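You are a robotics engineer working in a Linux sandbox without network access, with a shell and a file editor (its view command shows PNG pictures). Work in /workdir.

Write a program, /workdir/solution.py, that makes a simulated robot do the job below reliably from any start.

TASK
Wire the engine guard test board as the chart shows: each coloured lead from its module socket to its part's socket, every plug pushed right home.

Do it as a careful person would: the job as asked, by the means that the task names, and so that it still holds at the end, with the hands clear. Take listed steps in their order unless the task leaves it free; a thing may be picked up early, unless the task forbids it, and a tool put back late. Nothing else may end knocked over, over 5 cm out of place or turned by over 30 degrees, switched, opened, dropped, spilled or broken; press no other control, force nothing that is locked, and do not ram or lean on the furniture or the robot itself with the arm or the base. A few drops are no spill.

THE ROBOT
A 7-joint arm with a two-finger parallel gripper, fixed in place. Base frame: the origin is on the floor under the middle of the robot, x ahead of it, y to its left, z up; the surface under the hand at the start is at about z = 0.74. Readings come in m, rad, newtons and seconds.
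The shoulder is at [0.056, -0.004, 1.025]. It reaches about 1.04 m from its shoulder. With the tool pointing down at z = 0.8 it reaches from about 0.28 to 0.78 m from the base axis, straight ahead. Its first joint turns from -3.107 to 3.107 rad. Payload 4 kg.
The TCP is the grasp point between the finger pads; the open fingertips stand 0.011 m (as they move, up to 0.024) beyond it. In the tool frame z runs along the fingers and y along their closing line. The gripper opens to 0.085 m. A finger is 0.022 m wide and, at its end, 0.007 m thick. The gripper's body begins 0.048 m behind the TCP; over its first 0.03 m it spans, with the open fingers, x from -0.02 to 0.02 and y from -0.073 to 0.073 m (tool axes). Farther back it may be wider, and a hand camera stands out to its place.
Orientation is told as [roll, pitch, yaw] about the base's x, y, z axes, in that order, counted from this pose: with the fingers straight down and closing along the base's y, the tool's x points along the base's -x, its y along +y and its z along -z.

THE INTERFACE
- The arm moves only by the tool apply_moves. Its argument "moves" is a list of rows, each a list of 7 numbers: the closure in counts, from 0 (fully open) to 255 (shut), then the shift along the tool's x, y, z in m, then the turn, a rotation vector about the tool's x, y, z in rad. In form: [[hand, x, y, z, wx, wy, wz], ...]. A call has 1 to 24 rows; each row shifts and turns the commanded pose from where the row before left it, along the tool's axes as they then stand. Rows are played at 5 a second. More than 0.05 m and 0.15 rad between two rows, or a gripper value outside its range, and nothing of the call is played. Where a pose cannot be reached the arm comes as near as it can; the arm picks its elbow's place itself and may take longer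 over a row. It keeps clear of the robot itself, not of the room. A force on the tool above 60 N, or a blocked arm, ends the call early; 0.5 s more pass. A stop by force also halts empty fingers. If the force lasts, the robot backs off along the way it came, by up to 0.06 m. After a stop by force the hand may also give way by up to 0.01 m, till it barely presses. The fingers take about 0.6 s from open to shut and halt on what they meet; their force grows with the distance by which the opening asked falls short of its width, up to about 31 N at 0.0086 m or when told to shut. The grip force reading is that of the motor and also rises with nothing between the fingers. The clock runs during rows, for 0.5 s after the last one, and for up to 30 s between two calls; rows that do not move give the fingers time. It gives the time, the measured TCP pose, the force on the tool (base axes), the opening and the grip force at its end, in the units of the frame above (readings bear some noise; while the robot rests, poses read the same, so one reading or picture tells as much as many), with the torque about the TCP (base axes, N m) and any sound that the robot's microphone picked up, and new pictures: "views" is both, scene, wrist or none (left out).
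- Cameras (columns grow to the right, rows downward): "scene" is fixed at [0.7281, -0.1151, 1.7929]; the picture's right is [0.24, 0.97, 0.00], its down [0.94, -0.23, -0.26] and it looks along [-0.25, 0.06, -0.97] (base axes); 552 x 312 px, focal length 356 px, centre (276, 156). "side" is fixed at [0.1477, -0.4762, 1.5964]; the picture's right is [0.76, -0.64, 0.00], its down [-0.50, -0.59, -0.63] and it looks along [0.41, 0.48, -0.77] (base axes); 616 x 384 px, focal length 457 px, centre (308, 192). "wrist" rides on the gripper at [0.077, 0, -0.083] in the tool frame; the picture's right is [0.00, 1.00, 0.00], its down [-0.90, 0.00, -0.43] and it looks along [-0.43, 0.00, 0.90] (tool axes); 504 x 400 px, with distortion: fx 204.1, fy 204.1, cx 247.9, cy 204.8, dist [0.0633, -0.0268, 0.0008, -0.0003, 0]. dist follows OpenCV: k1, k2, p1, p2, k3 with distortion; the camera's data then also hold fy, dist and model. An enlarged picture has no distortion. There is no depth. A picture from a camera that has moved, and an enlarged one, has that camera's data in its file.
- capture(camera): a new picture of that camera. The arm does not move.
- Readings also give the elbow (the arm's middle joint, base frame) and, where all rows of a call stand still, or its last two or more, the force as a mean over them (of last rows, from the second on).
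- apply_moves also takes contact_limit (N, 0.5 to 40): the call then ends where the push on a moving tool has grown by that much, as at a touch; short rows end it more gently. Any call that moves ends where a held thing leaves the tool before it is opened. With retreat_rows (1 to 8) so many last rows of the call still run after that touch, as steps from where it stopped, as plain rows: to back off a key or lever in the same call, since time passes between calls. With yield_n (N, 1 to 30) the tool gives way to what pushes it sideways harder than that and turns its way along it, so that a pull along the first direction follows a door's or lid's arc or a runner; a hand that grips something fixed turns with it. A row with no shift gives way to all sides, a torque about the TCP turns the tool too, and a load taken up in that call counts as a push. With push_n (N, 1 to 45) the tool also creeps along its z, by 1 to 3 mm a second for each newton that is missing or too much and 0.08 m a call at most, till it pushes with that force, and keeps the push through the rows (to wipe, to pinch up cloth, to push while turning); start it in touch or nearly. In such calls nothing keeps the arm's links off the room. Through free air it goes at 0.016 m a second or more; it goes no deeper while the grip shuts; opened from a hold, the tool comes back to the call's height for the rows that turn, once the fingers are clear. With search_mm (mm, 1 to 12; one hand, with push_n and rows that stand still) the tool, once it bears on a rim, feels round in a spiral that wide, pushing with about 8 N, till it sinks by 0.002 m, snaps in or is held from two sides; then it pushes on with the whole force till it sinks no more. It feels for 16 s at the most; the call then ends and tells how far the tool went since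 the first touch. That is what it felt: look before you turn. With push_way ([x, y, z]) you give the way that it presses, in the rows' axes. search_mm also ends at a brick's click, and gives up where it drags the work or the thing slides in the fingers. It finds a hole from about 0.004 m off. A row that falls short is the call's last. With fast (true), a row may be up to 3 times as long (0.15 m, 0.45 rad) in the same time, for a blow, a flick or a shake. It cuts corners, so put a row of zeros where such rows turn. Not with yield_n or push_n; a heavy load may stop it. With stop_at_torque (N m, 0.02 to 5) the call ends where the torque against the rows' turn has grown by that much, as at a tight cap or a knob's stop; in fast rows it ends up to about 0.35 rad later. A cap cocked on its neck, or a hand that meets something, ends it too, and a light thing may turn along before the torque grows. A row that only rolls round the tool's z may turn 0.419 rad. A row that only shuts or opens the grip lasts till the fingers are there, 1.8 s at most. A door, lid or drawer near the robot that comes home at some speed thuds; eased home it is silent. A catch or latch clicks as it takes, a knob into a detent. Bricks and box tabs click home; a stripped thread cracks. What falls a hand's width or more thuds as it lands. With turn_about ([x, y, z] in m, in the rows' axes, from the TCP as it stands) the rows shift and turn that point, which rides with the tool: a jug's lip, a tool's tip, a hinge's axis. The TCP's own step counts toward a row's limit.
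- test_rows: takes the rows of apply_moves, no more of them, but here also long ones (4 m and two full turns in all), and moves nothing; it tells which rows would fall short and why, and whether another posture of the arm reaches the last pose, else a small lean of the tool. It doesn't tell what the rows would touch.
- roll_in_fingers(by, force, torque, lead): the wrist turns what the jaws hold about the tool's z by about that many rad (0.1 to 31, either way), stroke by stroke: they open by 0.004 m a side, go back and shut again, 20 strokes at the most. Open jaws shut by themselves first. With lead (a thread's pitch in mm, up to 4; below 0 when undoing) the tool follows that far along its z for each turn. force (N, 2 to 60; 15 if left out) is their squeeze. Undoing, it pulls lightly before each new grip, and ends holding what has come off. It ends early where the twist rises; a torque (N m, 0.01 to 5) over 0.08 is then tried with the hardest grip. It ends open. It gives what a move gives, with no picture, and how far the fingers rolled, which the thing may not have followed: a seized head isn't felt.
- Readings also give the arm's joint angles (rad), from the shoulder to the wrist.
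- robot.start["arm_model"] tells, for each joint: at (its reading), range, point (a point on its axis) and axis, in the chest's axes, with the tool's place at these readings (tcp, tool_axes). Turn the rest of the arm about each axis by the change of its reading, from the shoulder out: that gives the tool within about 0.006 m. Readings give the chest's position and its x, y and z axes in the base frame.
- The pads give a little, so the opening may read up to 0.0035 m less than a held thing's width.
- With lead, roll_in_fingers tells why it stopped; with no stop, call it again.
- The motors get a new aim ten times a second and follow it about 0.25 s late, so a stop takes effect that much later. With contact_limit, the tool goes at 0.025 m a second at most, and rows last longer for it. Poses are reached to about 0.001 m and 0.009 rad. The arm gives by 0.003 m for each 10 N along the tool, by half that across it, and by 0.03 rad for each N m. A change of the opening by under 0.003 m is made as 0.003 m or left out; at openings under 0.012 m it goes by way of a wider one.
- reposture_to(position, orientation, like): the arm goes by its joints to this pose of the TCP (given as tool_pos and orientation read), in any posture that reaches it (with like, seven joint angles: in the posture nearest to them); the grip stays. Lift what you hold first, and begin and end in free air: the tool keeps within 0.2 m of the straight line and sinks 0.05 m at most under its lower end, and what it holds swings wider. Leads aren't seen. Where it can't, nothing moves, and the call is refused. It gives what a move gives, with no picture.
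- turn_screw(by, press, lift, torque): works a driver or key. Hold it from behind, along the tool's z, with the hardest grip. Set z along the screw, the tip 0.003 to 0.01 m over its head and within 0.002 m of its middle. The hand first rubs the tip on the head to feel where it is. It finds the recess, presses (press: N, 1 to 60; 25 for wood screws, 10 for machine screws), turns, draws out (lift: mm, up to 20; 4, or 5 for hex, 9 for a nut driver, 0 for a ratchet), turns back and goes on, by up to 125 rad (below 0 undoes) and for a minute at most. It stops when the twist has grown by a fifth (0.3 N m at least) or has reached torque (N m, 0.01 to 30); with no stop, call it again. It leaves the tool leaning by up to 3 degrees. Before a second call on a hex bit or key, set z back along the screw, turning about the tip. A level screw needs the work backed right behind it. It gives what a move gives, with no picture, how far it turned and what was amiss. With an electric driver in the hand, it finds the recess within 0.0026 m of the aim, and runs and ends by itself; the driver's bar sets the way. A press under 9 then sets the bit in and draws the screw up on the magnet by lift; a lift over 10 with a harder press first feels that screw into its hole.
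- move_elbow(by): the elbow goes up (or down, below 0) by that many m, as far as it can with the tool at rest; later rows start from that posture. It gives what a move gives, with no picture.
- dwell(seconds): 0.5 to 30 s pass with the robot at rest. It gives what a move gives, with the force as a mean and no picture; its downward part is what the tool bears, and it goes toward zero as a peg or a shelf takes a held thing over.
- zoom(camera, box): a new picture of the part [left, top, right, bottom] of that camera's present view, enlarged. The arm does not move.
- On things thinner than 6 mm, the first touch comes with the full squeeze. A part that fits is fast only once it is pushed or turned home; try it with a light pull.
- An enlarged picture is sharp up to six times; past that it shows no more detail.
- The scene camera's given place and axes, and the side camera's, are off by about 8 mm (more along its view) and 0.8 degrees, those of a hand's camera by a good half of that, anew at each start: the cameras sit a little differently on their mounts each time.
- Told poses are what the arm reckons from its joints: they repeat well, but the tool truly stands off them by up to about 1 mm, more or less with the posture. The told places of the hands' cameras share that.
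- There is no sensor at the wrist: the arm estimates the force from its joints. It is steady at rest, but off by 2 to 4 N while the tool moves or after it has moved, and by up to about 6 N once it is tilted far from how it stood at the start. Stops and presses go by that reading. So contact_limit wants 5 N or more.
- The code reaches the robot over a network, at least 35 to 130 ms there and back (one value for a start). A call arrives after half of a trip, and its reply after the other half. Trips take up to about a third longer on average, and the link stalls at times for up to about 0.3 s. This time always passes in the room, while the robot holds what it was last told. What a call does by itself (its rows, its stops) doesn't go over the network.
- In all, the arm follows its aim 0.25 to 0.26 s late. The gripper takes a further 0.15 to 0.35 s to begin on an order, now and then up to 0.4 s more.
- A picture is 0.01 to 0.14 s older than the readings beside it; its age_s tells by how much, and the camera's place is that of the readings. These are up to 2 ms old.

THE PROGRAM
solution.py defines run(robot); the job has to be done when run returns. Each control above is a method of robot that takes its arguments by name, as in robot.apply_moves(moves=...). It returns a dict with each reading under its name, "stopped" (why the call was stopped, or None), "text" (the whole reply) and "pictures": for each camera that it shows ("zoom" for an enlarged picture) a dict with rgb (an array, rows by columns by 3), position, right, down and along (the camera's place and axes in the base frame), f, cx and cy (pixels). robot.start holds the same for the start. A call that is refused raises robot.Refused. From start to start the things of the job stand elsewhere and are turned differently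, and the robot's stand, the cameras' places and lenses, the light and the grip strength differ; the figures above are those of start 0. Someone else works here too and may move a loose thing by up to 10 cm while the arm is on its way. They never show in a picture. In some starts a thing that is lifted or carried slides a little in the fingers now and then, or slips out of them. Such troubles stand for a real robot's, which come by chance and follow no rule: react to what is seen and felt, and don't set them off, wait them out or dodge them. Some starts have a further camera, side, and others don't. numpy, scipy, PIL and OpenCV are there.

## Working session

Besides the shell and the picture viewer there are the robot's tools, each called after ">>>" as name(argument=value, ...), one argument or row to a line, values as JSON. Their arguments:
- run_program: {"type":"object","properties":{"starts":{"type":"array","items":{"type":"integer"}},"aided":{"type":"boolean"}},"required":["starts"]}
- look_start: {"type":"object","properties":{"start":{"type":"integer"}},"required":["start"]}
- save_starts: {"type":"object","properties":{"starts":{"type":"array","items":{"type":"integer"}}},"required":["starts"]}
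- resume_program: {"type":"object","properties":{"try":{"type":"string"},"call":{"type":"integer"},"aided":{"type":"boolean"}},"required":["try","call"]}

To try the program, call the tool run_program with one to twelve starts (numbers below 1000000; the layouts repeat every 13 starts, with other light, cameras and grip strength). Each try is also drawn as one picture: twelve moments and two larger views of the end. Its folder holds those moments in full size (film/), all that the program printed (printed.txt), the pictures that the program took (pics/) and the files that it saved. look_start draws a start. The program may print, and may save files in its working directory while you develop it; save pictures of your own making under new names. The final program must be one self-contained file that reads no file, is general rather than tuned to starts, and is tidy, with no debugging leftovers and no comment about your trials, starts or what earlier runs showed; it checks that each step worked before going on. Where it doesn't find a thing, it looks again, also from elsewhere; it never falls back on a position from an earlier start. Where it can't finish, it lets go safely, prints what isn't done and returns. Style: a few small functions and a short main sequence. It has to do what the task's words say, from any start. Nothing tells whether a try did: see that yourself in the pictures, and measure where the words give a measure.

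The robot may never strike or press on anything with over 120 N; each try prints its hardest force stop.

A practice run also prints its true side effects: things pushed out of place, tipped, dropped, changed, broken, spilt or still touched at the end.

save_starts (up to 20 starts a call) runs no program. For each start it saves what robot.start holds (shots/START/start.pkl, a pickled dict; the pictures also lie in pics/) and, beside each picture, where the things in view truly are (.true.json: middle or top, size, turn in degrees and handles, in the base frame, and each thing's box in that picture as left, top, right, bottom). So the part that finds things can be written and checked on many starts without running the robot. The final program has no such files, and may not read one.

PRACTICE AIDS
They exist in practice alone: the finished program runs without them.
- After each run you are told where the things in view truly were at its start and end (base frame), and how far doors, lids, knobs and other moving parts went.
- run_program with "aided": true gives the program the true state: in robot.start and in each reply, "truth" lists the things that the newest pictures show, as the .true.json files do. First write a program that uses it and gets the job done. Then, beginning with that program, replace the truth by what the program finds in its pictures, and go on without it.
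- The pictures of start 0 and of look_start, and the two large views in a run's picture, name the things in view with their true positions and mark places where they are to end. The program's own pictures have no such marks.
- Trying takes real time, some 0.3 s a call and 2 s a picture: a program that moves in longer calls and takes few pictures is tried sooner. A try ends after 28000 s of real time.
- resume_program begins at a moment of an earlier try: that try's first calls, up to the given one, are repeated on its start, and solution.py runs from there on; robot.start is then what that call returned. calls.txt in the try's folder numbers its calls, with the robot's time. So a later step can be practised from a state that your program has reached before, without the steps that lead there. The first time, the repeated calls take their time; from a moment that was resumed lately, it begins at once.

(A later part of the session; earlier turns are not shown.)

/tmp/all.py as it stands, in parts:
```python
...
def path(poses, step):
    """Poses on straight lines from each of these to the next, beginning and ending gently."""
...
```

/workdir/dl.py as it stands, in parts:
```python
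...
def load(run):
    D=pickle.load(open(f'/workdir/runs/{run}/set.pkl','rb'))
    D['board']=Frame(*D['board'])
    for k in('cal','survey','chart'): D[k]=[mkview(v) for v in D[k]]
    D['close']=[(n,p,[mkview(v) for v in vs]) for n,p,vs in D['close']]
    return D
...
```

>>> run_program(
  starts=[23,24,25,26,27,28,29,30,31,32,33,34],
)

```text
start 23: the program ran to its end; ended at 2002 s after 1215 calls; force stops 1, the hardest at 60 N; side effects: none; picture: runs/019_start23/film.png
truly, at the start (base frame, m): green test lead middle [0.587, 0.198, 0.749]; green test plug middle [0.553, 0.114, 0.747], turned 109.0 degrees; green test plug middle [0.647, 0.127, 0.77], turned 90.0 degrees; black test lead middle [0.745, 0.157, 0.762]; black test plug middle [0.689, 0.127, 0.77], turned 90.0 degrees; black test plug middle [0.743, 0.089, 0.747], turned -95.0 degrees; blue test lead middle [0.857, 0.183, 0.748]; blue test plug middle [0.773, 0.128, 0.77], turned 89.0 degrees; blue test plug middle [0.891, 0.141, 0.746], turned -38.0 degrees; yellow test lead middle [0.575, -0.416, 0.747]; yellow test plug middle [0.547, -0.382, 0.746], turned 142.0 degrees; yellow test plug middle [0.647, -0.347, 0.77], turned -90.0 degrees; red test lead middle [0.71, -0.426, 0.752]; red test plug middle [0.689, -0.347, 0.77], turned -90.0 degrees; red test plug middle [0.731, -0.347, 0.77], turned -90.0 degrees; white test lead middle [0.827, -0.413, 0.755]
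truly, at the end (base frame, m): green test lead middle [0.629, -0.019, 0.778]; green test plug middle [0.72, -0.041, 0.775], turned 180.0 degrees; green test plug middle [0.645, -0.08, 0.775], turned 157.0 degrees; black test lead middle [0.621, -0.254, 0.772]; black test plug middle [0.645, -0.252, 0.775], turned -154.0 degrees; black test plug middle [0.72, -0.223, 0.775], turned 161.0 degrees; blue test lead middle [0.616, -0.143, 0.789]; blue test plug middle [0.645, -0.14, 0.775], turned -154.0 degrees; blue test plug middle [0.72, -0.177, 0.775], turned 163.0 degrees; yellow test lead middle [0.64, 0.077, 0.778]; yellow test plug middle [0.72, 0.007, 0.775], turned 163.0 degrees; yellow test plug middle [0.645, 0.032, 0.775], turned 156.0 degrees; red test lead middle [0.612, -0.143, 0.78]; red test plug middle [0.72, -0.133, 0.775], turned -178.0 degrees; red test plug middle [0.645, -0.196, 0.775], turned -157.0 degrees; white test lead middle [0.638, -0.013, 0.78]
plugged 12 clock 2002.0

start 24: the program ran to its end; ended at 2510 s after 1496 calls; force stops 1, the hardest at 60 N; side effects: none; picture: runs/019_start24/film.png
truly, at the start (base frame, m): green test lead middle [0.441, 0.118, 0.756]; green test plug middle [0.381, 0.117, 0.747], turned 77.0 degrees; green test plug middle [0.402, 0.014, 0.747], turned 44.0 degrees; black test lead middle [0.644, 0.201, 0.763]; black test plug middle [0.589, 0.177, 0.77], turned 90.0 degrees; black test plug middle [0.641, 0.145, 0.747], turned -90.0 degrees; blue test lead middle [0.67, 0.278, 0.749]; blue test plug middle [0.673, 0.178, 0.77], turned 90.0 degrees; blue test plug middle [0.755, 0.257, 0.747], turned 124.0 degrees; yellow test lead middle [0.526, -0.376, 0.752]; yellow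 test plug middle [0.505, -0.297, 0.77], turned -90.0 degrees; yellow test plug middle [0.547, -0.297, 0.77], turned -90.0 degrees; red test lead middle [0.61, -0.376, 0.751]; red test plug middle [0.589, -0.297, 0.77], turned -90.0 degrees; red test plug middle [0.631, -0.297, 0.77], turned -91.0 degrees; white test lead middle [0.644, -0.295, 0.768]
truly, at the end (base frame, m): green test lead middle [0.519, 0.013, 0.802]; green test plug middle [0.545, -0.03, 0.775], turned 158.0 degrees; green test plug middle [0.62, 0.009, 0.775], turned -180.0 degrees; black test lead middle [0.591, -0.231, 0.769]; black test plug middle [0.545, -0.202, 0.775], turned -154.0 degrees; black test plug middle [0.62, -0.175, 0.775], turned 179.0 degrees; blue test lead middle [0.513, -0.12, 0.792]; blue test plug middle [0.545, -0.09, 0.775], turned -154.0 degrees; blue test plug middle [0.62, -0.129, 0.775], turned -178.0 degrees; yellow test lead middle [0.529, 0.067, 0.794]; yellow test plug middle [0.545, 0.082, 0.775], turned 156.0 degrees; yellow test plug middle [0.62, 0.055, 0.775], turned -178.0 degrees; red test lead middle [0.55, -0.135, 0.782]; red test plug middle [0.545, -0.146, 0.775], turned -157.0 degrees; red test plug middle [0.62, -0.083, 0.775], turned 180.0 degrees; white test lead middle [0.562, -0.003, 0.814]
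plugged 12 clock 2509.8

start 25: the program ran to its end; ended at 2409 s after 1372 calls; force stops 1, the hardest at 60 N; side effects: none; picture: runs/019_start25/film.png
truly, at the start (base frame, m): green test lead middle [0.38, 0.16, 0.746]; green test plug middle [0.368, 0.083, 0.747], turned 136.0 degrees; green test plug middle [0.437, 0.092, 0.747], turned 74.0 degrees; black test lead middle [0.61, 0.206, 0.752]; black test plug middle [0.589, 0.127, 0.77], turned 90.0 degrees; black test plug middle [0.631, 0.127, 0.77], turned 90.0 degrees; blue test lead middle [0.669, 0.188, 0.759]; blue test plug middle [0.665, 0.107, 0.77], turned 24.0 degrees; blue test plug middle [0.757, 0.205, 0.747], turned -180.0 degrees; yellow test lead middle [0.468, -0.295, 0.757]; yellow test plug middle [0.412, -0.247, 0.747], turned -50.0 degrees; yellow test plug middle [0.46, -0.206, 0.746], turned -64.0 degrees; red test lead middle [0.588, -0.391, 0.754]; red test plug middle [0.561, -0.303, 0.748], turned -79.0 degrees; red test plug middle [0.631, -0.347, 0.77], turned -90.0 degrees; white test lead middle [0.694, -0.425, 0.752]
truly, at the end (base frame, m): green test lead middle [0.525, -0.015, 0.783]; green test plug middle [0.545, -0.08, 0.775], turned 161.0 degrees; green test plug middle [0.62, -0.041, 0.775], turned -179.0 degrees; black test lead middle [0.555, -0.284, 0.773]; black test plug middle [0.545, -0.252, 0.775], turned -156.0 degrees; black test plug middle [0.62, -0.224, 0.775], turned 177.0 degrees; blue test lead middle [0.525, -0.192, 0.791]; blue test plug middle [0.545, -0.14, 0.775], turned -158.0 degrees; blue test plug middle [0.62, -0.179, 0.775], turned -179.0 degrees; yellow test lead middle [0.545, 0.041, 0.783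]; yellow test plug middle [0.545, 0.032, 0.775], turned 157.0 degrees; yellow test plug middle [0.62, 0.005, 0.775], turned -178.0 degrees; red test lead middle [0.542, -0.163, 0.789]; red test plug middle [0.62, -0.133, 0.775], turned 179.0 degrees; red test plug middle [0.545, -0.196, 0.775], turned -158.0 degrees; white test lead middle [0.534, -0.018, 0.792]
plugged 12 clock 2408.8

start 26: the program ran to its end; ended at 5894 s after 3938 calls; force stops 0; side effects: none; picture: runs/019_start26/film.png
truly, at the start (base frame, m): green test lead middle [0.416, 0.11, 0.745]; green test plug middle [0.324, 0.171, 0.747], turned 17.0 degrees; green test plug middle [0.407, 0.061, 0.746], turned -127.0 degrees; black test lead middle [0.642, 0.21, 0.761]; black test plug middle [0.589, 0.177, 0.77], turned 90.0 degrees; black test plug middle [0.632, 0.145, 0.748], turned -84.0 degrees; blue test lead middle [0.694, 0.256, 0.752]; blue test plug middle [0.673, 0.177, 0.77], turned 90.0 degrees; blue test plug middle [0.715, 0.177, 0.77], turned 90.0 degrees; yellow test lead middle [0.526, -0.376, 0.752]; yellow test plug middle [0.505, -0.297, 0.77], turned -90.0 degrees; yellow test plug middle [0.547, -0.297, 0.77], turned -90.0 degrees; red test lead middle [0.597, -0.317, 0.765]; red test plug middle [0.589, -0.268, 0.769], turned 75.0 degrees; red test plug middle [0.631, -0.297, 0.77], turned -90.0 degrees; white test lead middle [0.715, -0.365, 0.751]
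truly, at the end (base frame, m): green test lead middle [0.529, -0.04, 0.786]; green test plug middle [0.545, -0.03, 0.775], turned 157.0 degrees; green test plug middle [0.62, 0.009, 0.775], turned -178.0 degrees; black test lead middle [0.525, -0.21, 0.78]; black test plug middle [0.545, -0.202, 0.775], turned -157.0 degrees; black test plug middle [0.62, -0.173, 0.775], turned 162.0 degrees; blue test lead middle [0.523, -0.141, 0.783]; blue test plug middle [0.545, -0.09, 0.775], turned -157.0 degrees; blue test plug middle [0.62, -0.129, 0.775], turned 180.0 degrees; yellow test lead middle [0.526, 0.07, 0.797]; yellow test plug middle [0.62, 0.055, 0.775], turned 179.0 degrees; yellow test plug middle [0.545, 0.082, 0.775], turned 154.0 degrees; red test lead middle [0.567, -0.082, 0.783]; red test plug middle [0.482, -0.141, 0.775], turned 45.0 degrees; red test plug middle [0.524, -0.072, 0.782], turned 67.0 degrees; white test lead middle [0.546, 0.046, 0.788]
Not done: the red lead isn't home in its module socket.
Not done: the red lead isn't home in its part socket.
plugged 10 clock 5894.4

start 27: the program ran to its end; ended at 2591 s after 1556 calls; force stops 2, the hardest at 60 N; side effects: none; picture: runs/019_start27/film.png
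truly, at the start (base frame, m): green test lead middle [0.427, 0.249, 0.751]; green test plug middle [0.371, 0.213, 0.746], turned -48.0 degrees; green test plug middle [0.436, 0.191, 0.747], turned 98.0 degrees; black test lead middle [0.59, 0.282, 0.786]; black test plug middle [0.579, 0.232, 0.746], turned 90.0 degrees; black test plug middle [0.645, 0.233, 0.747], turned 87.0 degrees; blue test lead middle [0.714, 0.366, 0.749]; blue test plug middle [0.673, 0.277, 0.77], turned 90.0 degrees; blue test plug middle [0.756, 0.309, 0.747], turned 46.0 degrees; yellow test lead middle [0.486, -0.25, 0.748]; yellow test plug middle [0.422, -0.157, 0.747], turned -59.0 degrees; yellow test plug middle [0.547, -0.197, 0.77], turned -90.0 degrees; red test lead middle [0.632, -0.242, 0.762]; red test plug middle [0.589, -0.197, 0.77], turned -90.0 degrees; red test plug middle [0.645, -0.161, 0.747], turned -119.0 degrees; white test lead middle [0.694, -0.275, 0.752]
truly, at the end (base frame, m): green test lead middle [0.545, 0.129, 0.775]; green test plug middle [0.62, 0.109, 0.775], turned -179.0 degrees; green test plug middle [0.545, 0.07, 0.775], turned 160.0 degrees; black test lead middle [0.55, -0.139, 0.789]; black test plug middle [0.62, -0.073, 0.775], turned 163.0 degrees; black test plug middle [0.545, -0.102, 0.775], turned -157.0 degrees; blue test lead middle [0.519, 0.008, 0.792]; blue test plug middle [0.545, 0.01, 0.775], turned -154.0 degrees; blue test plug middle [0.62, -0.029, 0.775], turned 179.0 degrees; yellow test lead middle [0.527, 0.209, 0.791]; yellow test plug middle [0.62, 0.155, 0.775], turned 180.0 degrees; yellow test plug middle [0.545, 0.182, 0.775], turned 156.0 degrees; red test lead middle [0.545, -0.064, 0.784]; red test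 plug middle [0.545, -0.046, 0.775], turned -157.0 degrees; red test plug middle [0.62, 0.017, 0.775], turned -180.0 degrees; white test lead middle [0.537, 0.124, 0.791]
plugged 12 clock 2591.4

start 28: the program ran to its end; ended at 2758 s after 1695 calls; force stops 0; side effects: none; picture: runs/019_start28/film.png
truly, at the start (base frame, m): green test lead middle [0.537, 0.253, 0.751]; green test plug middle [0.487, 0.187, 0.746], turned -35.0 degrees; green test plug middle [0.597, 0.227, 0.77], turned 90.0 degrees; black test lead middle [0.693, 0.255, 0.758]; black test plug middle [0.639, 0.227, 0.77], turned 90.0 degrees; black test plug middle [0.67, 0.189, 0.748], turned -75.0 degrees; blue test lead middle [0.702, 0.266, 0.759]; blue test plug middle [0.709, 0.184, 0.752], turned 93.0 degrees; blue test plug middle [0.765, 0.227, 0.77], turned 90.0 degrees; yellow test lead middle [0.514, -0.285, 0.752]; yellow test plug middle [0.433, -0.301, 0.747], turned -34.0 degrees; yellow test plug middle [0.491, -0.194, 0.746], turned -106.0 degrees; red test lead middle [0.66, -0.326, 0.752]; red test plug middle [0.639, -0.247, 0.77], turned -90.0 degrees; red test plug middle [0.681, -0.247, 0.77], turned -90.0 degrees; white test lead middle [0.771, -0.306, 0.754]
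truly, at the end (base frame, m): green test lead middle [0.57, 0.083, 0.78]; green test plug middle [0.67, 0.06, 0.775], turned 175.0 degrees; green test plug middle [0.595, 0.02, 0.775], turned 155.0 degrees; black test lead middle [0.576, -0.11, 0.784]; black test plug middle [0.595, -0.152, 0.775], turned -159.0 degrees; black test plug middle [0.671, -0.122, 0.775], turned 151.0 degrees; blue test lead middle [0.577, -0.076, 0.796]; blue test plug middle [0.67, -0.079, 0.775], turned 179.0 degrees; blue test plug middle [0.595, -0.04, 0.775], turned -154.0 degrees; yellow test lead middle [0.605, 0.176, 0.78]; yellow test plug middle [0.67, 0.105, 0.775], turned -179.0 degrees; yellow test plug middle [0.596, 0.133, 0.775], turned 142.0 degrees; red test lead middle [0.584, -0.059, 0.791]; red test plug middle [0.67, -0.033, 0.775], turned 178.0 degrees; red test plug middle [0.595, -0.096, 0.775], turned -157.0 degrees; white test lead middle [0.591, 0.09, 0.784]
plugged 12 clock 2757.5

start 29: the program ran to its end; ended at 2781 s after 1657 calls; force stops 1, the hardest at 60 N; side effects: none; picture: runs/019_start29/film.png
truly, at the start (base frame, m): green test lead middle [0.541, 0.238, 0.749]; green test plug middle [0.466, 0.188, 0.746], turned 17.0 degrees; green test plug middle [0.535, 0.159, 0.77], turned 57.0 degrees; black test lead middle [0.611, 0.197, 0.766]; black test plug middle [0.597, 0.142, 0.747], turned -94.0 degrees; black test plug middle [0.63, 0.14, 0.75], turned 105.0 degrees; blue test lead middle [0.696, 0.137, 0.787]; blue test plug middle [0.71, 0.138, 0.746], turned -71.0 degrees; blue test plug middle [0.759, 0.126, 0.746], turned 146.0 degrees; yellow test lead middle [0.524, -0.389, 0.748]; yellow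 test plug middle [0.451, -0.334, 0.747], turned -73.0 degrees; yellow test plug middle [0.547, -0.297, 0.77], turned -91.0 degrees; red test lead middle [0.574, -0.327, 0.761]; red test plug middle [0.564, -0.264, 0.746], turned 107.0 degrees; red test plug middle [0.631, -0.297, 0.77], turned -90.0 degrees; white test lead middle [0.687, -0.391, 0.748]
truly, at the end (base frame, m): green test lead middle [0.563, 0.029, 0.792]; green test plug middle [0.62, 0.009, 0.777], turned -180.0 degrees; green test plug middle [0.547, -0.028, 0.775], turned 132.0 degrees; black test lead middle [0.54, -0.223, 0.785]; black test plug middle [0.62, -0.174, 0.775], turned 175.0 degrees; black test plug middle [0.545, -0.202, 0.775], turned -157.0 degrees; blue test lead middle [0.551, -0.11, 0.784]; blue test plug middle [0.545, -0.09, 0.775], turned -159.0 degrees; blue test plug middle [0.62, -0.13, 0.775], turned -162.0 degrees; yellow test lead middle [0.519, 0.072, 0.79]; yellow test plug middle [0.62, 0.055, 0.775], turned 178.0 degrees; yellow test plug middle [0.545, 0.082, 0.775], turned 157.0 degrees; red test lead middle [0.532, -0.119, 0.79]; red test plug middle [0.62, -0.083, 0.775], turned 179.0 degrees; red test plug middle [0.545, -0.146, 0.775], turned -156.0 degrees; white test lead middle [0.547, 0.03, 0.785]
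plugged 12 clock 2781.4

start 30: the program ran to its end; ended at 2506 s after 1439 calls; force stops 0; side effects: none; picture: runs/019_start30/film.png
truly, at the start (base frame, m): green test lead middle [0.526, 0.356, 0.752]; green test plug middle [0.505, 0.277, 0.77], turned 90.0 degrees; green test plug middle [0.547, 0.277, 0.77], turned 90.0 degrees; black test lead middle [0.638, 0.324, 0.756]; black test plug middle [0.589, 0.277, 0.77], turned 90.0 degrees; black test plug middle [0.648, 0.238, 0.748], turned 73.0 degrees; blue test lead middle [0.689, 0.367, 0.749]; blue test plug middle [0.673, 0.278, 0.77], turned 90.0 degrees; blue test plug middle [0.759, 0.309, 0.747], turned 116.0 degrees; yellow test lead middle [0.526, -0.276, 0.752]; yellow test plug middle [0.505, -0.197, 0.77], turned -90.0 degrees; yellow test plug middle [0.547, -0.197, 0.77], turned -90.0 degrees; red test lead middle [0.61, -0.276, 0.752]; red test plug middle [0.589, -0.197, 0.77], turned -90.0 degrees; red test plug middle [0.631, -0.197, 0.77], turned -90.0 degrees; white test lead middle [0.747, -0.156, 0.782]
truly, at the end (base frame, m): green test lead middle [0.517, 0.129, 0.793]; green test plug middle [0.546, 0.071, 0.775], turned 151.0 degrees; green test plug middle [0.62, 0.11, 0.775], turned 176.0 degrees; black test lead middle [0.52, -0.085, 0.78]; black test plug middle [0.545, -0.102, 0.775], turned -158.0 degrees; black test plug middle [0.62, -0.075, 0.775], turned 180.0 degrees; blue test lead middle [0.515, -0.026, 0.794]; blue test plug middle [0.545, 0.01, 0.775], turned -157.0 degrees; blue test plug middle [0.62, -0.029, 0.775], turned -177.0 degrees; yellow test lead middle [0.545, 0.183, 0.782]; yellow test plug middle [0.545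, 0.182, 0.775], turned 157.0 degrees; yellow test plug middle [0.62, 0.155, 0.775], turned -179.0 degrees; red test lead middle [0.536, -0.016, 0.792]; red test plug middle [0.62, 0.017, 0.775], turned 179.0 degrees; red test plug middle [0.545, -0.046, 0.775], turned -157.0 degrees; white test lead middle [0.522, 0.079, 0.786]
plugged 12 clock 2505.7

start 31: the program ran to its end; ended at 3469 s after 2158 calls; force stops 2, the hardest at 60 N; side effects: none; picture: runs/019_start31/film.png
truly, at the start (base frame, m): green test lead middle [0.575, 0.192, 0.754]; green test plug middle [0.534, 0.147, 0.746], turned -104.0 degrees; green test plug middle [0.647, 0.177, 0.77], turned 90.0 degrees; black test lead middle [0.71, 0.256, 0.752]; black test plug middle [0.689, 0.177, 0.77], turned 90.0 degrees; black test plug middle [0.731, 0.177, 0.77], turned 90.0 degrees; blue test lead middle [0.836, 0.183, 0.756]; blue test plug middle [0.79, 0.144, 0.747], turned -86.0 degrees; blue test plug middle [0.842, 0.223, 0.746], turned 123.0 degrees; yellow test lead middle [0.665, -0.307, 0.761]; yellow test plug middle [0.574, -0.307, 0.747], turned -9.0 degrees; yellow test plug middle [0.671, -0.261, 0.746], turned 78.0 degrees; red test lead middle [0.71, -0.376, 0.752]; red test plug middle [0.689, -0.297, 0.77], turned -90.0 degrees; red test plug middle [0.731, -0.297, 0.77], turned -90.0 degrees; white test lead middle [0.853, -0.367, 0.749]
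truly, at the end (base frame, m): green test lead middle [0.614, 0.023, 0.785]; green test plug middle [0.72, 0.011, 0.775], turned 165.0 degrees; green test plug middle [0.645, -0.029, 0.775], turned 151.0 degrees; black test lead middle [0.611, -0.179, 0.784]; black test plug middle [0.646, -0.202, 0.775], turned -152.0 degrees; black test plug middle [0.72, -0.175, 0.775], turned -179.0 degrees; blue test lead middle [0.622, -0.098, 0.806]; blue test plug middle [0.72, -0.127, 0.775], turned 165.0 degrees; blue test plug middle [0.646, -0.09, 0.775], turned -153.0 degrees; yellow test lead middle [0.686, 0.102, 0.771]; yellow test plug middle [0.645, 0.083, 0.775], turned 155.0 degrees; yellow test plug middle [0.72, 0.054, 0.777], turned -166.0 degrees; red test lead middle [0.63, -0.107, 0.791]; red test plug middle [0.72, -0.083, 0.775], turned 179.0 degrees; red test plug middle [0.645, -0.145, 0.775], turned -162.0 degrees; white test lead middle [0.63, -0.032, 0.815]
plugged 12 clock 3468.6

start 32: the program ran to its end; ended at 2605 s after 1480 calls; force stops 0; side effects: none; picture: runs/019_start32/film.png
truly, at the start (base frame, m): green test lead middle [0.398, -0.063, 0.748]; green test plug middle [0.331, -0.011, 0.746], turned -94.0 degrees; green test plug middle [0.404, 0.026, 0.747], turned -74.0 degrees; black test lead middle [0.61, 0.206, 0.752]; black test plug middle [0.589, 0.127, 0.77], turned 90.0 degrees; black test plug middle [0.631, 0.127, 0.77], turned 90.0 degrees; blue test lead middle [0.694, 0.206, 0.752]; blue test plug middle [0.673, 0.127, 0.77], turned 90.0 degrees; blue test plug middle [0.715, 0.127, 0.77], turned 90.0 degrees; yellow test lead middle [0.538, -0.379, 0.759]; yellow test plug middle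 [0.441, -0.358, 0.747], turned 17.0 degrees; yellow test plug middle [0.552, -0.307, 0.747], turned -102.0 degrees; red test lead middle [0.628, -0.372, 0.762]; red test plug middle [0.589, -0.347, 0.77], turned -90.0 degrees; red test plug middle [0.627, -0.311, 0.746], turned 81.0 degrees; white test lead middle [0.678, -0.368, 0.76]
truly, at the end (base frame, m): green test lead middle [0.518, -0.065, 0.786]; green test plug middle [0.545, -0.08, 0.775], turned 158.0 degrees; green test plug middle [0.62, -0.041, 0.775], turned -180.0 degrees; black test lead middle [0.53, -0.282, 0.784]; black test plug middle [0.62, -0.225, 0.775], turned 179.0 degrees; black test plug middle [0.545, -0.251, 0.775], turned -161.0 degrees; blue test lead middle [0.513, -0.161, 0.786]; blue test plug middle [0.545, -0.14, 0.775], turned -156.0 degrees; blue test plug middle [0.62, -0.179, 0.775], turned -179.0 degrees; yellow test lead middle [0.518, 0.033, 0.776]; yellow test plug middle [0.62, 0.005, 0.775], turned -178.0 degrees; yellow test plug middle [0.545, 0.032, 0.775], turned 158.0 degrees; red test lead middle [0.545, -0.156, 0.782]; red test plug middle [0.545, -0.196, 0.775], turned -155.0 degrees; red test plug middle [0.62, -0.133, 0.775], turned -179.0 degrees; white test lead middle [0.545, -0.045, 0.797]
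plugged 12 clock 2605.2

start 33: the program ran to its end; ended at 2584 s after 1520 calls; force stops 3, the hardest at 86 N; side effects: none; picture: runs/019_start33/film.png
truly, at the start (base frame, m): green test lead middle [0.473, 0.246, 0.749]; green test plug middle [0.445, 0.189, 0.748], turned 174.0 degrees; green test plug middle [0.547, 0.177, 0.77], turned 90.0 degrees; black test lead middle [0.61, 0.256, 0.752]; black test plug middle [0.589, 0.177, 0.77], turned 90.0 degrees; black test plug middle [0.631, 0.177, 0.77], turned 90.0 degrees; blue test lead middle [0.71, 0.205, 0.755]; blue test plug middle [0.679, 0.135, 0.75], turned -124.0 degrees; blue test plug middle [0.775, 0.222, 0.746], turned 42.0 degrees; yellow test lead middle [0.543, -0.329, 0.758]; yellow test plug middle [0.505, -0.297, 0.77], turned -93.0 degrees; yellow test plug middle [0.535, -0.258, 0.749], turned 130.0 degrees; red test lead middle [0.611, -0.376, 0.752]; red test plug middle [0.589, -0.297, 0.77], turned -87.0 degrees; red test plug middle [0.631, -0.297, 0.77], turned -90.0 degrees; white test lead middle [0.714, -0.374, 0.75]
truly, at the end (base frame, m): green test lead middle [0.543, 0.028, 0.815]; green test plug middle [0.62, 0.009, 0.775], turned 179.0 degrees; green test plug middle [0.545, -0.03, 0.775], turned 156.0 degrees; black test lead middle [0.513, -0.197, 0.788]; black test plug middle [0.62, -0.175, 0.775], turned -180.0 degrees; black test plug middle [0.545, -0.202, 0.775], turned -154.0 degrees; blue test lead middle [0.56, -0.138, 0.783]; blue test plug middle [0.62, -0.129, 0.775], turned -178.0 degrees; blue test plug middle [0.545, -0.09, 0.775], turned -155.0 degrees; yellow test lead middle [0.551, 0.074, 0.788]; yellow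 test plug middle [0.545, 0.082, 0.775], turned 160.0 degrees; yellow test plug middle [0.62, 0.055, 0.777], turned -180.0 degrees; red test lead middle [0.533, -0.112, 0.793]; red test plug middle [0.62, -0.083, 0.775], turned 178.0 degrees; red test plug middle [0.545, -0.145, 0.775], turned -166.0 degrees; white test lead middle [0.536, 0.038, 0.778]
plugged 12 clock 2584.3

start 34: the program ran to its end; ended at 2314 s after 1393 calls; force stops 1, the hardest at 66 N; side effects: none; picture: runs/019_start34/film.png
truly, at the start (base frame, m): green test lead middle [0.517, 0.25, 0.749]; green test plug middle [0.445, 0.205, 0.746], turned -23.0 degrees; green test plug middle [0.547, 0.177, 0.77], turned 90.0 degrees; black test lead middle [0.61, 0.256, 0.751]; black test plug middle [0.589, 0.177, 0.77], turned 90.0 degrees; black test plug middle [0.631, 0.177, 0.77], turned 90.0 degrees; blue test lead middle [0.67, 0.203, 0.762]; blue test plug middle [0.7, 0.139, 0.746], turned 74.0 degrees; blue test plug middle [0.755, 0.241, 0.747], turned -165.0 degrees; yellow test lead middle [0.447, -0.303, 0.749]; yellow test plug middle [0.408, -0.251, 0.746], turned 108.0 degrees; yellow test plug middle [0.547, -0.297, 0.77], turned -90.0 degrees; red test lead middle [0.61, -0.376, 0.752]; red test plug middle [0.589, -0.297, 0.77], turned -90.0 degrees; red test plug middle [0.631, -0.297, 0.77], turned -90.0 degrees; white test lead middle [0.706, -0.307, 0.761]
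truly, at the end (base frame, m): green test lead middle [0.521, 0.025, 0.783]; green test plug middle [0.62, 0.009, 0.775], turned -174.0 degrees; green test plug middle [0.545, -0.03, 0.775], turned 160.0 degrees; black test lead middle [0.584, -0.201, 0.783]; black test plug middle [0.545, -0.202, 0.775], turned -157.0 degrees; black test plug middle [0.62, -0.173, 0.777], turned 160.0 degrees; blue test lead middle [0.527, -0.101, 0.802]; blue test plug middle [0.545, -0.09, 0.775], turned -160.0 degrees; blue test plug middle [0.62, -0.129, 0.775], turned -179.0 degrees; yellow test lead middle [0.551, 0.117, 0.779]; yellow test plug middle [0.62, 0.055, 0.775], turned -179.0 degrees; yellow test plug middle [0.545, 0.082, 0.775], turned 156.0 degrees; red test lead middle [0.513, -0.101, 0.786]; red test plug middle [0.62, -0.083, 0.775], turned 179.0 degrees; red test plug middle [0.545, -0.146, 0.775], turned -158.0 degrees; white test lead middle [0.579, 0.021, 0.791]
plugged 12 clock 2313.6
```

```bash
cd /workdir; python summ.py 019 | sed 's/INSPECT.*/INSP/' ; for p in "29 1" "31 0" "33 0" "34 5"; do set -- $p; echo "## $1"; grep -B2 "press $2 " runs/019_start$1/log.txt | cut -c1-250; done
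```

```text
019_start23 17 8gre:I+ 7whi:I+ 6yel:I+ 11bla:I+ 10red:L 10red:I+ 9blu:I+ 2whi:L 2whi:I+ 0yel:I+ 1gre:I+ 3red:Ip6+ 4blu:L 4blu:L 4blu:I+ 5bla:I+ INSP
019_start24 23 8gre:L 8gre:I+ 7whi:I+ 6yel:xL 6yel:xI+ 10red:L 10red:I+ 11bla:I+ 9blu:I+ 4blu:I+ 3red:L 3red:I+ 5bla:L 5bla:L 5bla:L 5bla:I+ 0yel:I[pin] 0yel:I[pin] 0yel:I+ 1gre:L 1gre:I+ 2whi:I+ INSP
019_start25 21 8gre:I+ 7whi:L[slip][take] 7whi:I+ 6yel:I+ 11bla:L 11bla:I+ 10red:I[pin] 10red:I+ 9blu:Ip3+ 5bla:I[reach][reach][carry] 5bla:L 5bla:L 5bla:I+ 0yel:I+ 1gre:L 1gre:I+ 2whi:L 2whi:I+ 3red:I+ 4blu:I+ INSP
019_start26 61 8gre:I[pin] 8gre:Ip2+ 7whi:I+ 6yel:xL 6yel:I[pin] 6yel:L 6yel:I+ 10red:I+ 11bla:Ip4+ 9blu:L 9blu:I+ 0yel:L 0yel:L 0yel:I+ 1gre:L 1gre:L 1gre:I[take] 1gre:Ip2+ 2whi:L 2whi:L 2whi:L 2whi:L 3red:L 3red:I+ 5bla:L 5bla:L 5bla:I+ 4blu:0 9blu:I[POP][POP][pin] 9blu:I+[THUD] 4blu:Ip4+ 2whi:I+ INSP
019_start27 24 8gre:L 8gre:I+ 6yel:I+ 7whi:L 7whi:I+ 10red:I+ 9blu:I+ 11bla:0C 11bla:I[pin] 11bla:xI+ 1gre:L 1gre:I+ 2whi:L 2whi:I+ 5bla:L 5bla:I+ 0yel:L 0yel:I+ 3red:I+ 4blu:L 4blu:L 4blu:L 4blu:I+ INSP
019_start28 29 8gre:I+ 6yel:L 6yel:I+ 7whi:I+ 11bla:I+ 10red:L 10red:I+ 9blu:I+ 1gre:L 1gre:L 1gre:L 1gre:I+ 0yel:L 0yel:Ip2+ 2whi:L 2whi:L 2whi:I+ 3red:I+ 4blu:I+ 5bla:L 5bla:L 5bla:L 5bla:L 5bla:I[pin] 5bla:L 5bla:L 5bla:L 5bla:Ip2+ INSP
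019_start29 26 8gre:Ip2+ 7whi:I+ 6yel:I+ 10red:I+ 11bla:0C 11bla:I+ 9blu:0C 9blu:I[take] 9blu:xxI[pin] 9blu:Ip3+ 1gre:L[take] 1gre:L 1gre:I[reach][take] 1gre:L 3red:L 3red:I+ 4blu:I+ 5bla:I+ 0yel:L 0yel:L 0yel:I+ 2whi:I+ 1gre:L 1gre:L 1gre:I+ INSP
019_start30 23 7whi:0C 7whi:I+ 6yel:xL 6yel:Ip3+ 8gre:L 8gre:I+ 11bla:I+ 10red:L 10red:I+ 9blu:I+ 0yel:L 0yel:L 0yel:I[reach][carry] 0yel:I+ 1gre:I+ 2whi:L[take] 2whi:L 2whi:I+ 3red:I+ 4blu:I+ 5bla:L 5bla:I+ INSP
019_start31 34 8gre:I+ 7whi:I+ 6yel:L 6yel:I+ 11bla:L 11bla:I+ 10red:L 10red:I+ 9blu:0C 9blu:I+ 4blu:L 4blu:L 4blu:L 4blu:I[carry] 0yel:I+ 1gre:L 1gre:L 1gre:I+ 2whi:L 2whi:I[pin] 2whi:I+ 3red:I+ 5bla:L 5bla:I+ 4blu:0 9blu:I[POP][POP][THUD][slip][carry] 9blu:I+ 4blu:I+ INSP
019_start32 23 8gre:L 8gre:xI+ 7whi:0C 7whi:I+ 6yel:L 6yel:L 6yel:I+ 11bla:L 11bla:I+ 10red:I+ 9blu:L 9blu:I+ 0yel:L[take] 0yel:L 0yel:I+ 1gre:I+ 2whi:I+ 3red:L 3red:I+ 4blu:I+ 5bla:L 5bla:I+ INSP
019_start33 22 8gre:I+ 7whi:I+ 6yel:xI+ 11bla:L 11bla:I+ 10red:L 10red:Ip2+ 9blu:0C 9blu:I+ 2whi:L 2whi:L 2whi:Ip3+ 4blu:I+ 0yel:I+ 1gre:I+ 3red:I+ 5bla:L 5bla:I[reach][reach][reach][take] 5bla:I+ INSP
019_start34 21 8gre:Ip3+ 7whi:L[THUD][slip][take] 7whi:I+ 6yel:I+ 11bla:L 11bla:I+ 10red:L 10red:xI+ 9blu:L 9blu:L 9blu:L 9blu:I+ 3red:I+ 4blu:I+ 5bla:I+ 0yel:L 0yel:Ip2+ 1gre:L 1gre:Ip2+ 2whi:I+ INSP
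## 29
[2550]   start_pin True 26/0/2 13/1/3 12/5/3 11/7/5 8/6/4 7/6/4 5/8/5 5/2/3
[2565]    !  ['heard: snap'] F [-4.2, -0.2, 24.5] w 0.0
[2569]   press 1 True 19.9/2/1 5.2/14/4 4.0/16/3 2.7/18/3 1.2/20/3 1.6/24/4
--
[2569] == inspect
[2584]   press 0 True 20.4/1/1 -0.3/8/2 -0.3/12/3 -0.3/15/3 -0.4/19/4 -0.4/22/3 -0.4/26/5
[2599]   press 1 True 19.9/1/1 1.9/9/3 1.9/12/3 1.9/17/3 1.8/20/3 1.8/24/4
## 31
[1495]   start_pin True 25/0/4 14/0/5 13/2/5 12/4/4 12/6/4 8/5/4 6/7/4 6/10/5 6/1/4
[1514]    !  ['heard: snap'] F [-5.5, -2.4, 30.2] w 0.0
[1518]   press 0 True 20.3/-1/2 6.5/12/6 6.4/14/5 5.3/17/4 4.9/18/3 4.8/22/5 1.7/21/4 1.7/25/4 1.7/28/5 1.7/30/6
--
[2684]   -> HOME
[2684] == inspect
[2700]   press 0 True 19.6/-1/1 2.1/9/4 2.0/11/4 2.0/15/6 2.0/17/6 2.0/20/6 2.0/23/7
--
[3253]   -> HOME
[3253] == inspect
[3269]   press 0 True 20.4/-1/2 2.1/8/4 2.1/10/4 2.1/14/4 2.1/16/3 1.9/20/3 1.8/22/3
## 33
[1582]   start_pin True 25/-1/3 14/-2/3 13/1/4 12/4/5 11/7/4 6/3/3 6/6/4 5/-1/3
[1600]    ! stopped in row 2: the force on the tool passed its limit at 60 N (the readings are from after the stop); the commanded pose is now the measured one ['heard: snap'] F [-3.0, -0.4, 1.7] w 0.0
[1603]   press 0 True 19.7/0/3 5.4/13/2 5.0/16/3 4.0/19/2 2.1/21/4 2.0/23/4 1.5/26/4 2.0/2/3
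--
[2081]   -> HOME
[2081] == inspect
[2097]   press 0 True 20.5/2/0 2.0/13/2 2.0/16/1 1.9/20/3 1.9/23/3 1.9/27/2
--
[2376]   -> HOME
[2376] == inspect
[2390]   press 0 True 20.0/2/2 1.8/11/4 1.8/15/3 1.8/18/4 1.7/21/4 1.7/26/5
## 34
[1668]   start_pin True 25/1/4 13/1/4 13/4/4 11/5/3 9/4/4 7/4/5 6/7/4 5/8/5 5/0/5
[1683]    !  ['heard: snap'] F [-3.0, -1.3, 22.5] w 0.0
[1687]   press 5 True 19.4/0/1 5.2/14/4 4.1/15/1 2.5/18/2 2.5/21/3 1.7/22/3
--
[2174]   press 3 True 19.8/2/2 0.1/8/1 0.1/11/1 0.1/15/3 0.1/18/1 0.1/22/3 0.1/26/4
[2189]   press 4 True 20.1/1/0 -0.1/7/2 -0.1/11/2 -0.1/15/3 -0.1/18/3 -0.1/22/4 -0.2/26/5
[2202]   press 5 True 19.6/0/1 2.2/9/1 2.2/12/2 2.1/16/2 2.1/19/1 2.1/23/2
```

```bash
cd /workdir && ls runs/019_start33/ | grep -v "^m[0-9]"; ls runs/019_start33/pics | wc -l; ls runs/019_start33/pics | tail -12; cat runs/019_start33/pics/$(ls runs/019_start33/pics | tail -2 | head -1) | head -30; du -sh runs; df -h . | tail -1
```

```text
calls.txt
data.pkl
film
film.png
log.txt
pics
printed.txt
solution.py
424
948_zoom.json
948_zoom.png
951_zoom.json
951_zoom.png
955_zoom.json
955_zoom.png
958_zoom.json
958_zoom.png
974_zoom.json
974_zoom.png
997_zoom.json
997_zoom.png
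{"position": [0.1668, 0.6946, 1.1665], "right": [-0.858, -0.5137, 0.0], "down": [-0.1796, 0.3, -0.9369], "along": [0.4812, -0.8038, -0.3497], "f": 437.4, "cx": 254.0, "cy": 143.6, "age_s": 0.069}2.4G	runs
/dev/vda        252G  3.8G   78G   5% /
```

```bash
cd /workdir && cat > endv.py <<'E'
import sys,glob,cv2,numpy as np,os,json
rows=[]
for a in sys.argv[1:]:
    r,s=a.split(':'); s=int(s)
    fs=sorted(glob.glob(f'/workdir/runs/{r}/pics/*_zoom.png'),key=lambda f:int(os.path.basename(f).split('_')[0]))
    import pickle
    D=pickle.load(open(f'/workdir/runs/{r}/data.pkl','rb')); at,ax=[d for d in D if d[0]=='bench'][0][1][0]
    S=[[x,(2.5-i)*p,0.012] for x,p in ((0.015,0.046),(-0.06,0.056)) for i in range(6)]
    P=at+ax@np.array(S[s]); row=[]
    for f in fs[-5:]:
        j=json.load(open(f[:-3]+'json')); im=cv2.imread(f)
        if im.shape[0]!=400: continue
        q=np.array([j['right'],j['down'],j['along']])@(P-j['position']); u,v=j['cx']+j['f']*q[0]/q[2],j['cy']+j['f']*q[1]/q[2]
        k=375/(j['f']*0.09/q[2]); row.append(cv2.warpAffine(im,np.array([[k,0,187-k*u],[0,k,150-k*v]]),(375,300),flags=cv2.INTER_CUBIC))
    rows.append(np.hstack((row+[np.zeros((300,375,3),np.uint8)]*4)[:4]))
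cv2.imwrite('/workdir/my/a.png',np.vstack(rows))
E
python endv.py 019_start29:1 019_start31:0 019_start33:0 019_start34:5
```

```text
(no output)
```

View /workdir/my/a.png

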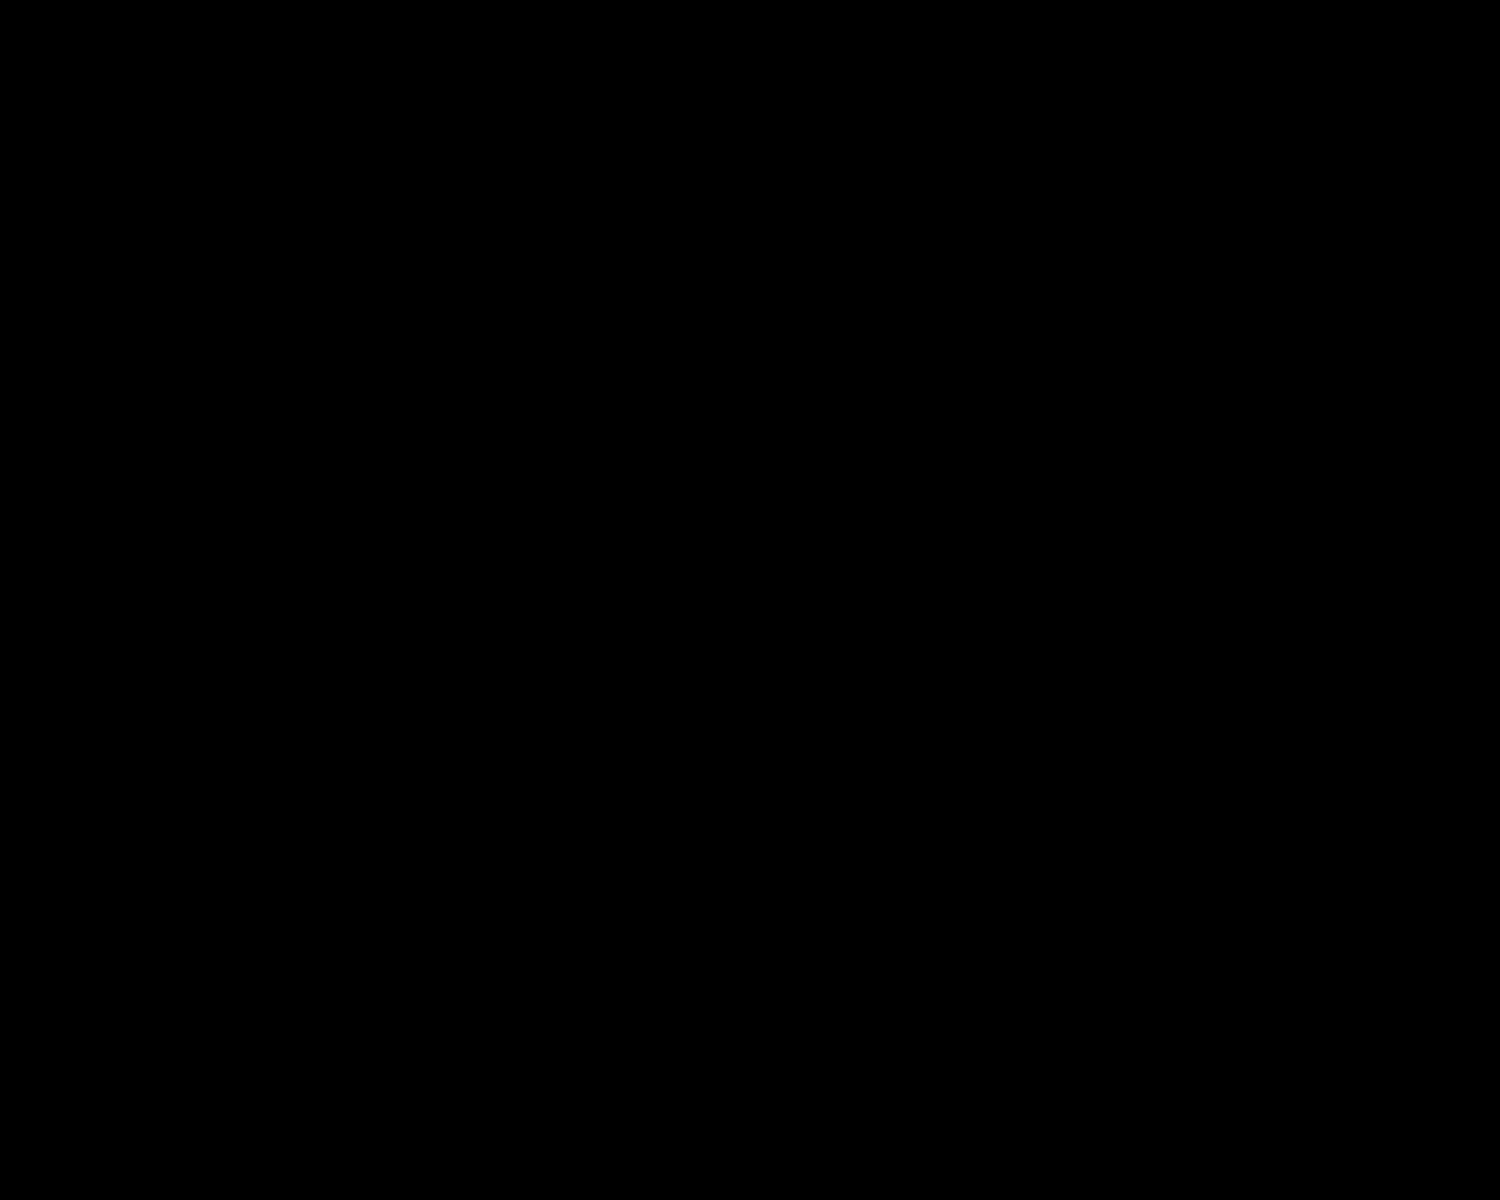

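```bash
cd /workdir && python - <<'E'
import glob,os,cv2
fs=sorted(glob.glob(f'/workdir/runs/019_start33/pics/*_zoom.png'),key=lambda f:int(os.path.basename(f).split('_')[0]))
print([(os.path.basename(f),cv2.imread(f).shape) for f in fs[-6:]])
E
sed -i 's/        if im.shape\[0\]!=400: continue/        if j["position"][2]>1.15 or j["position"][0]<0.3: continue/' endv.py; python endv.py 019_start29:1 019_start31:0 019_start33:0 019_start34:5; python -c "
import cv2; print(cv2.imread('/workdir/my/a.png').mean())"
```

```text
[('1434_zoom.png', (396, 504, 3)), ('1454_zoom.png', (312, 552, 3)), ('1575_zoom.png', (396, 504, 3)), ('1578_zoom.png', (396, 504, 3)), ('1582_zoom.png', (396, 504, 3)), ('1585_zoom.png', (396, 504, 3))]
106.90279833333334
```

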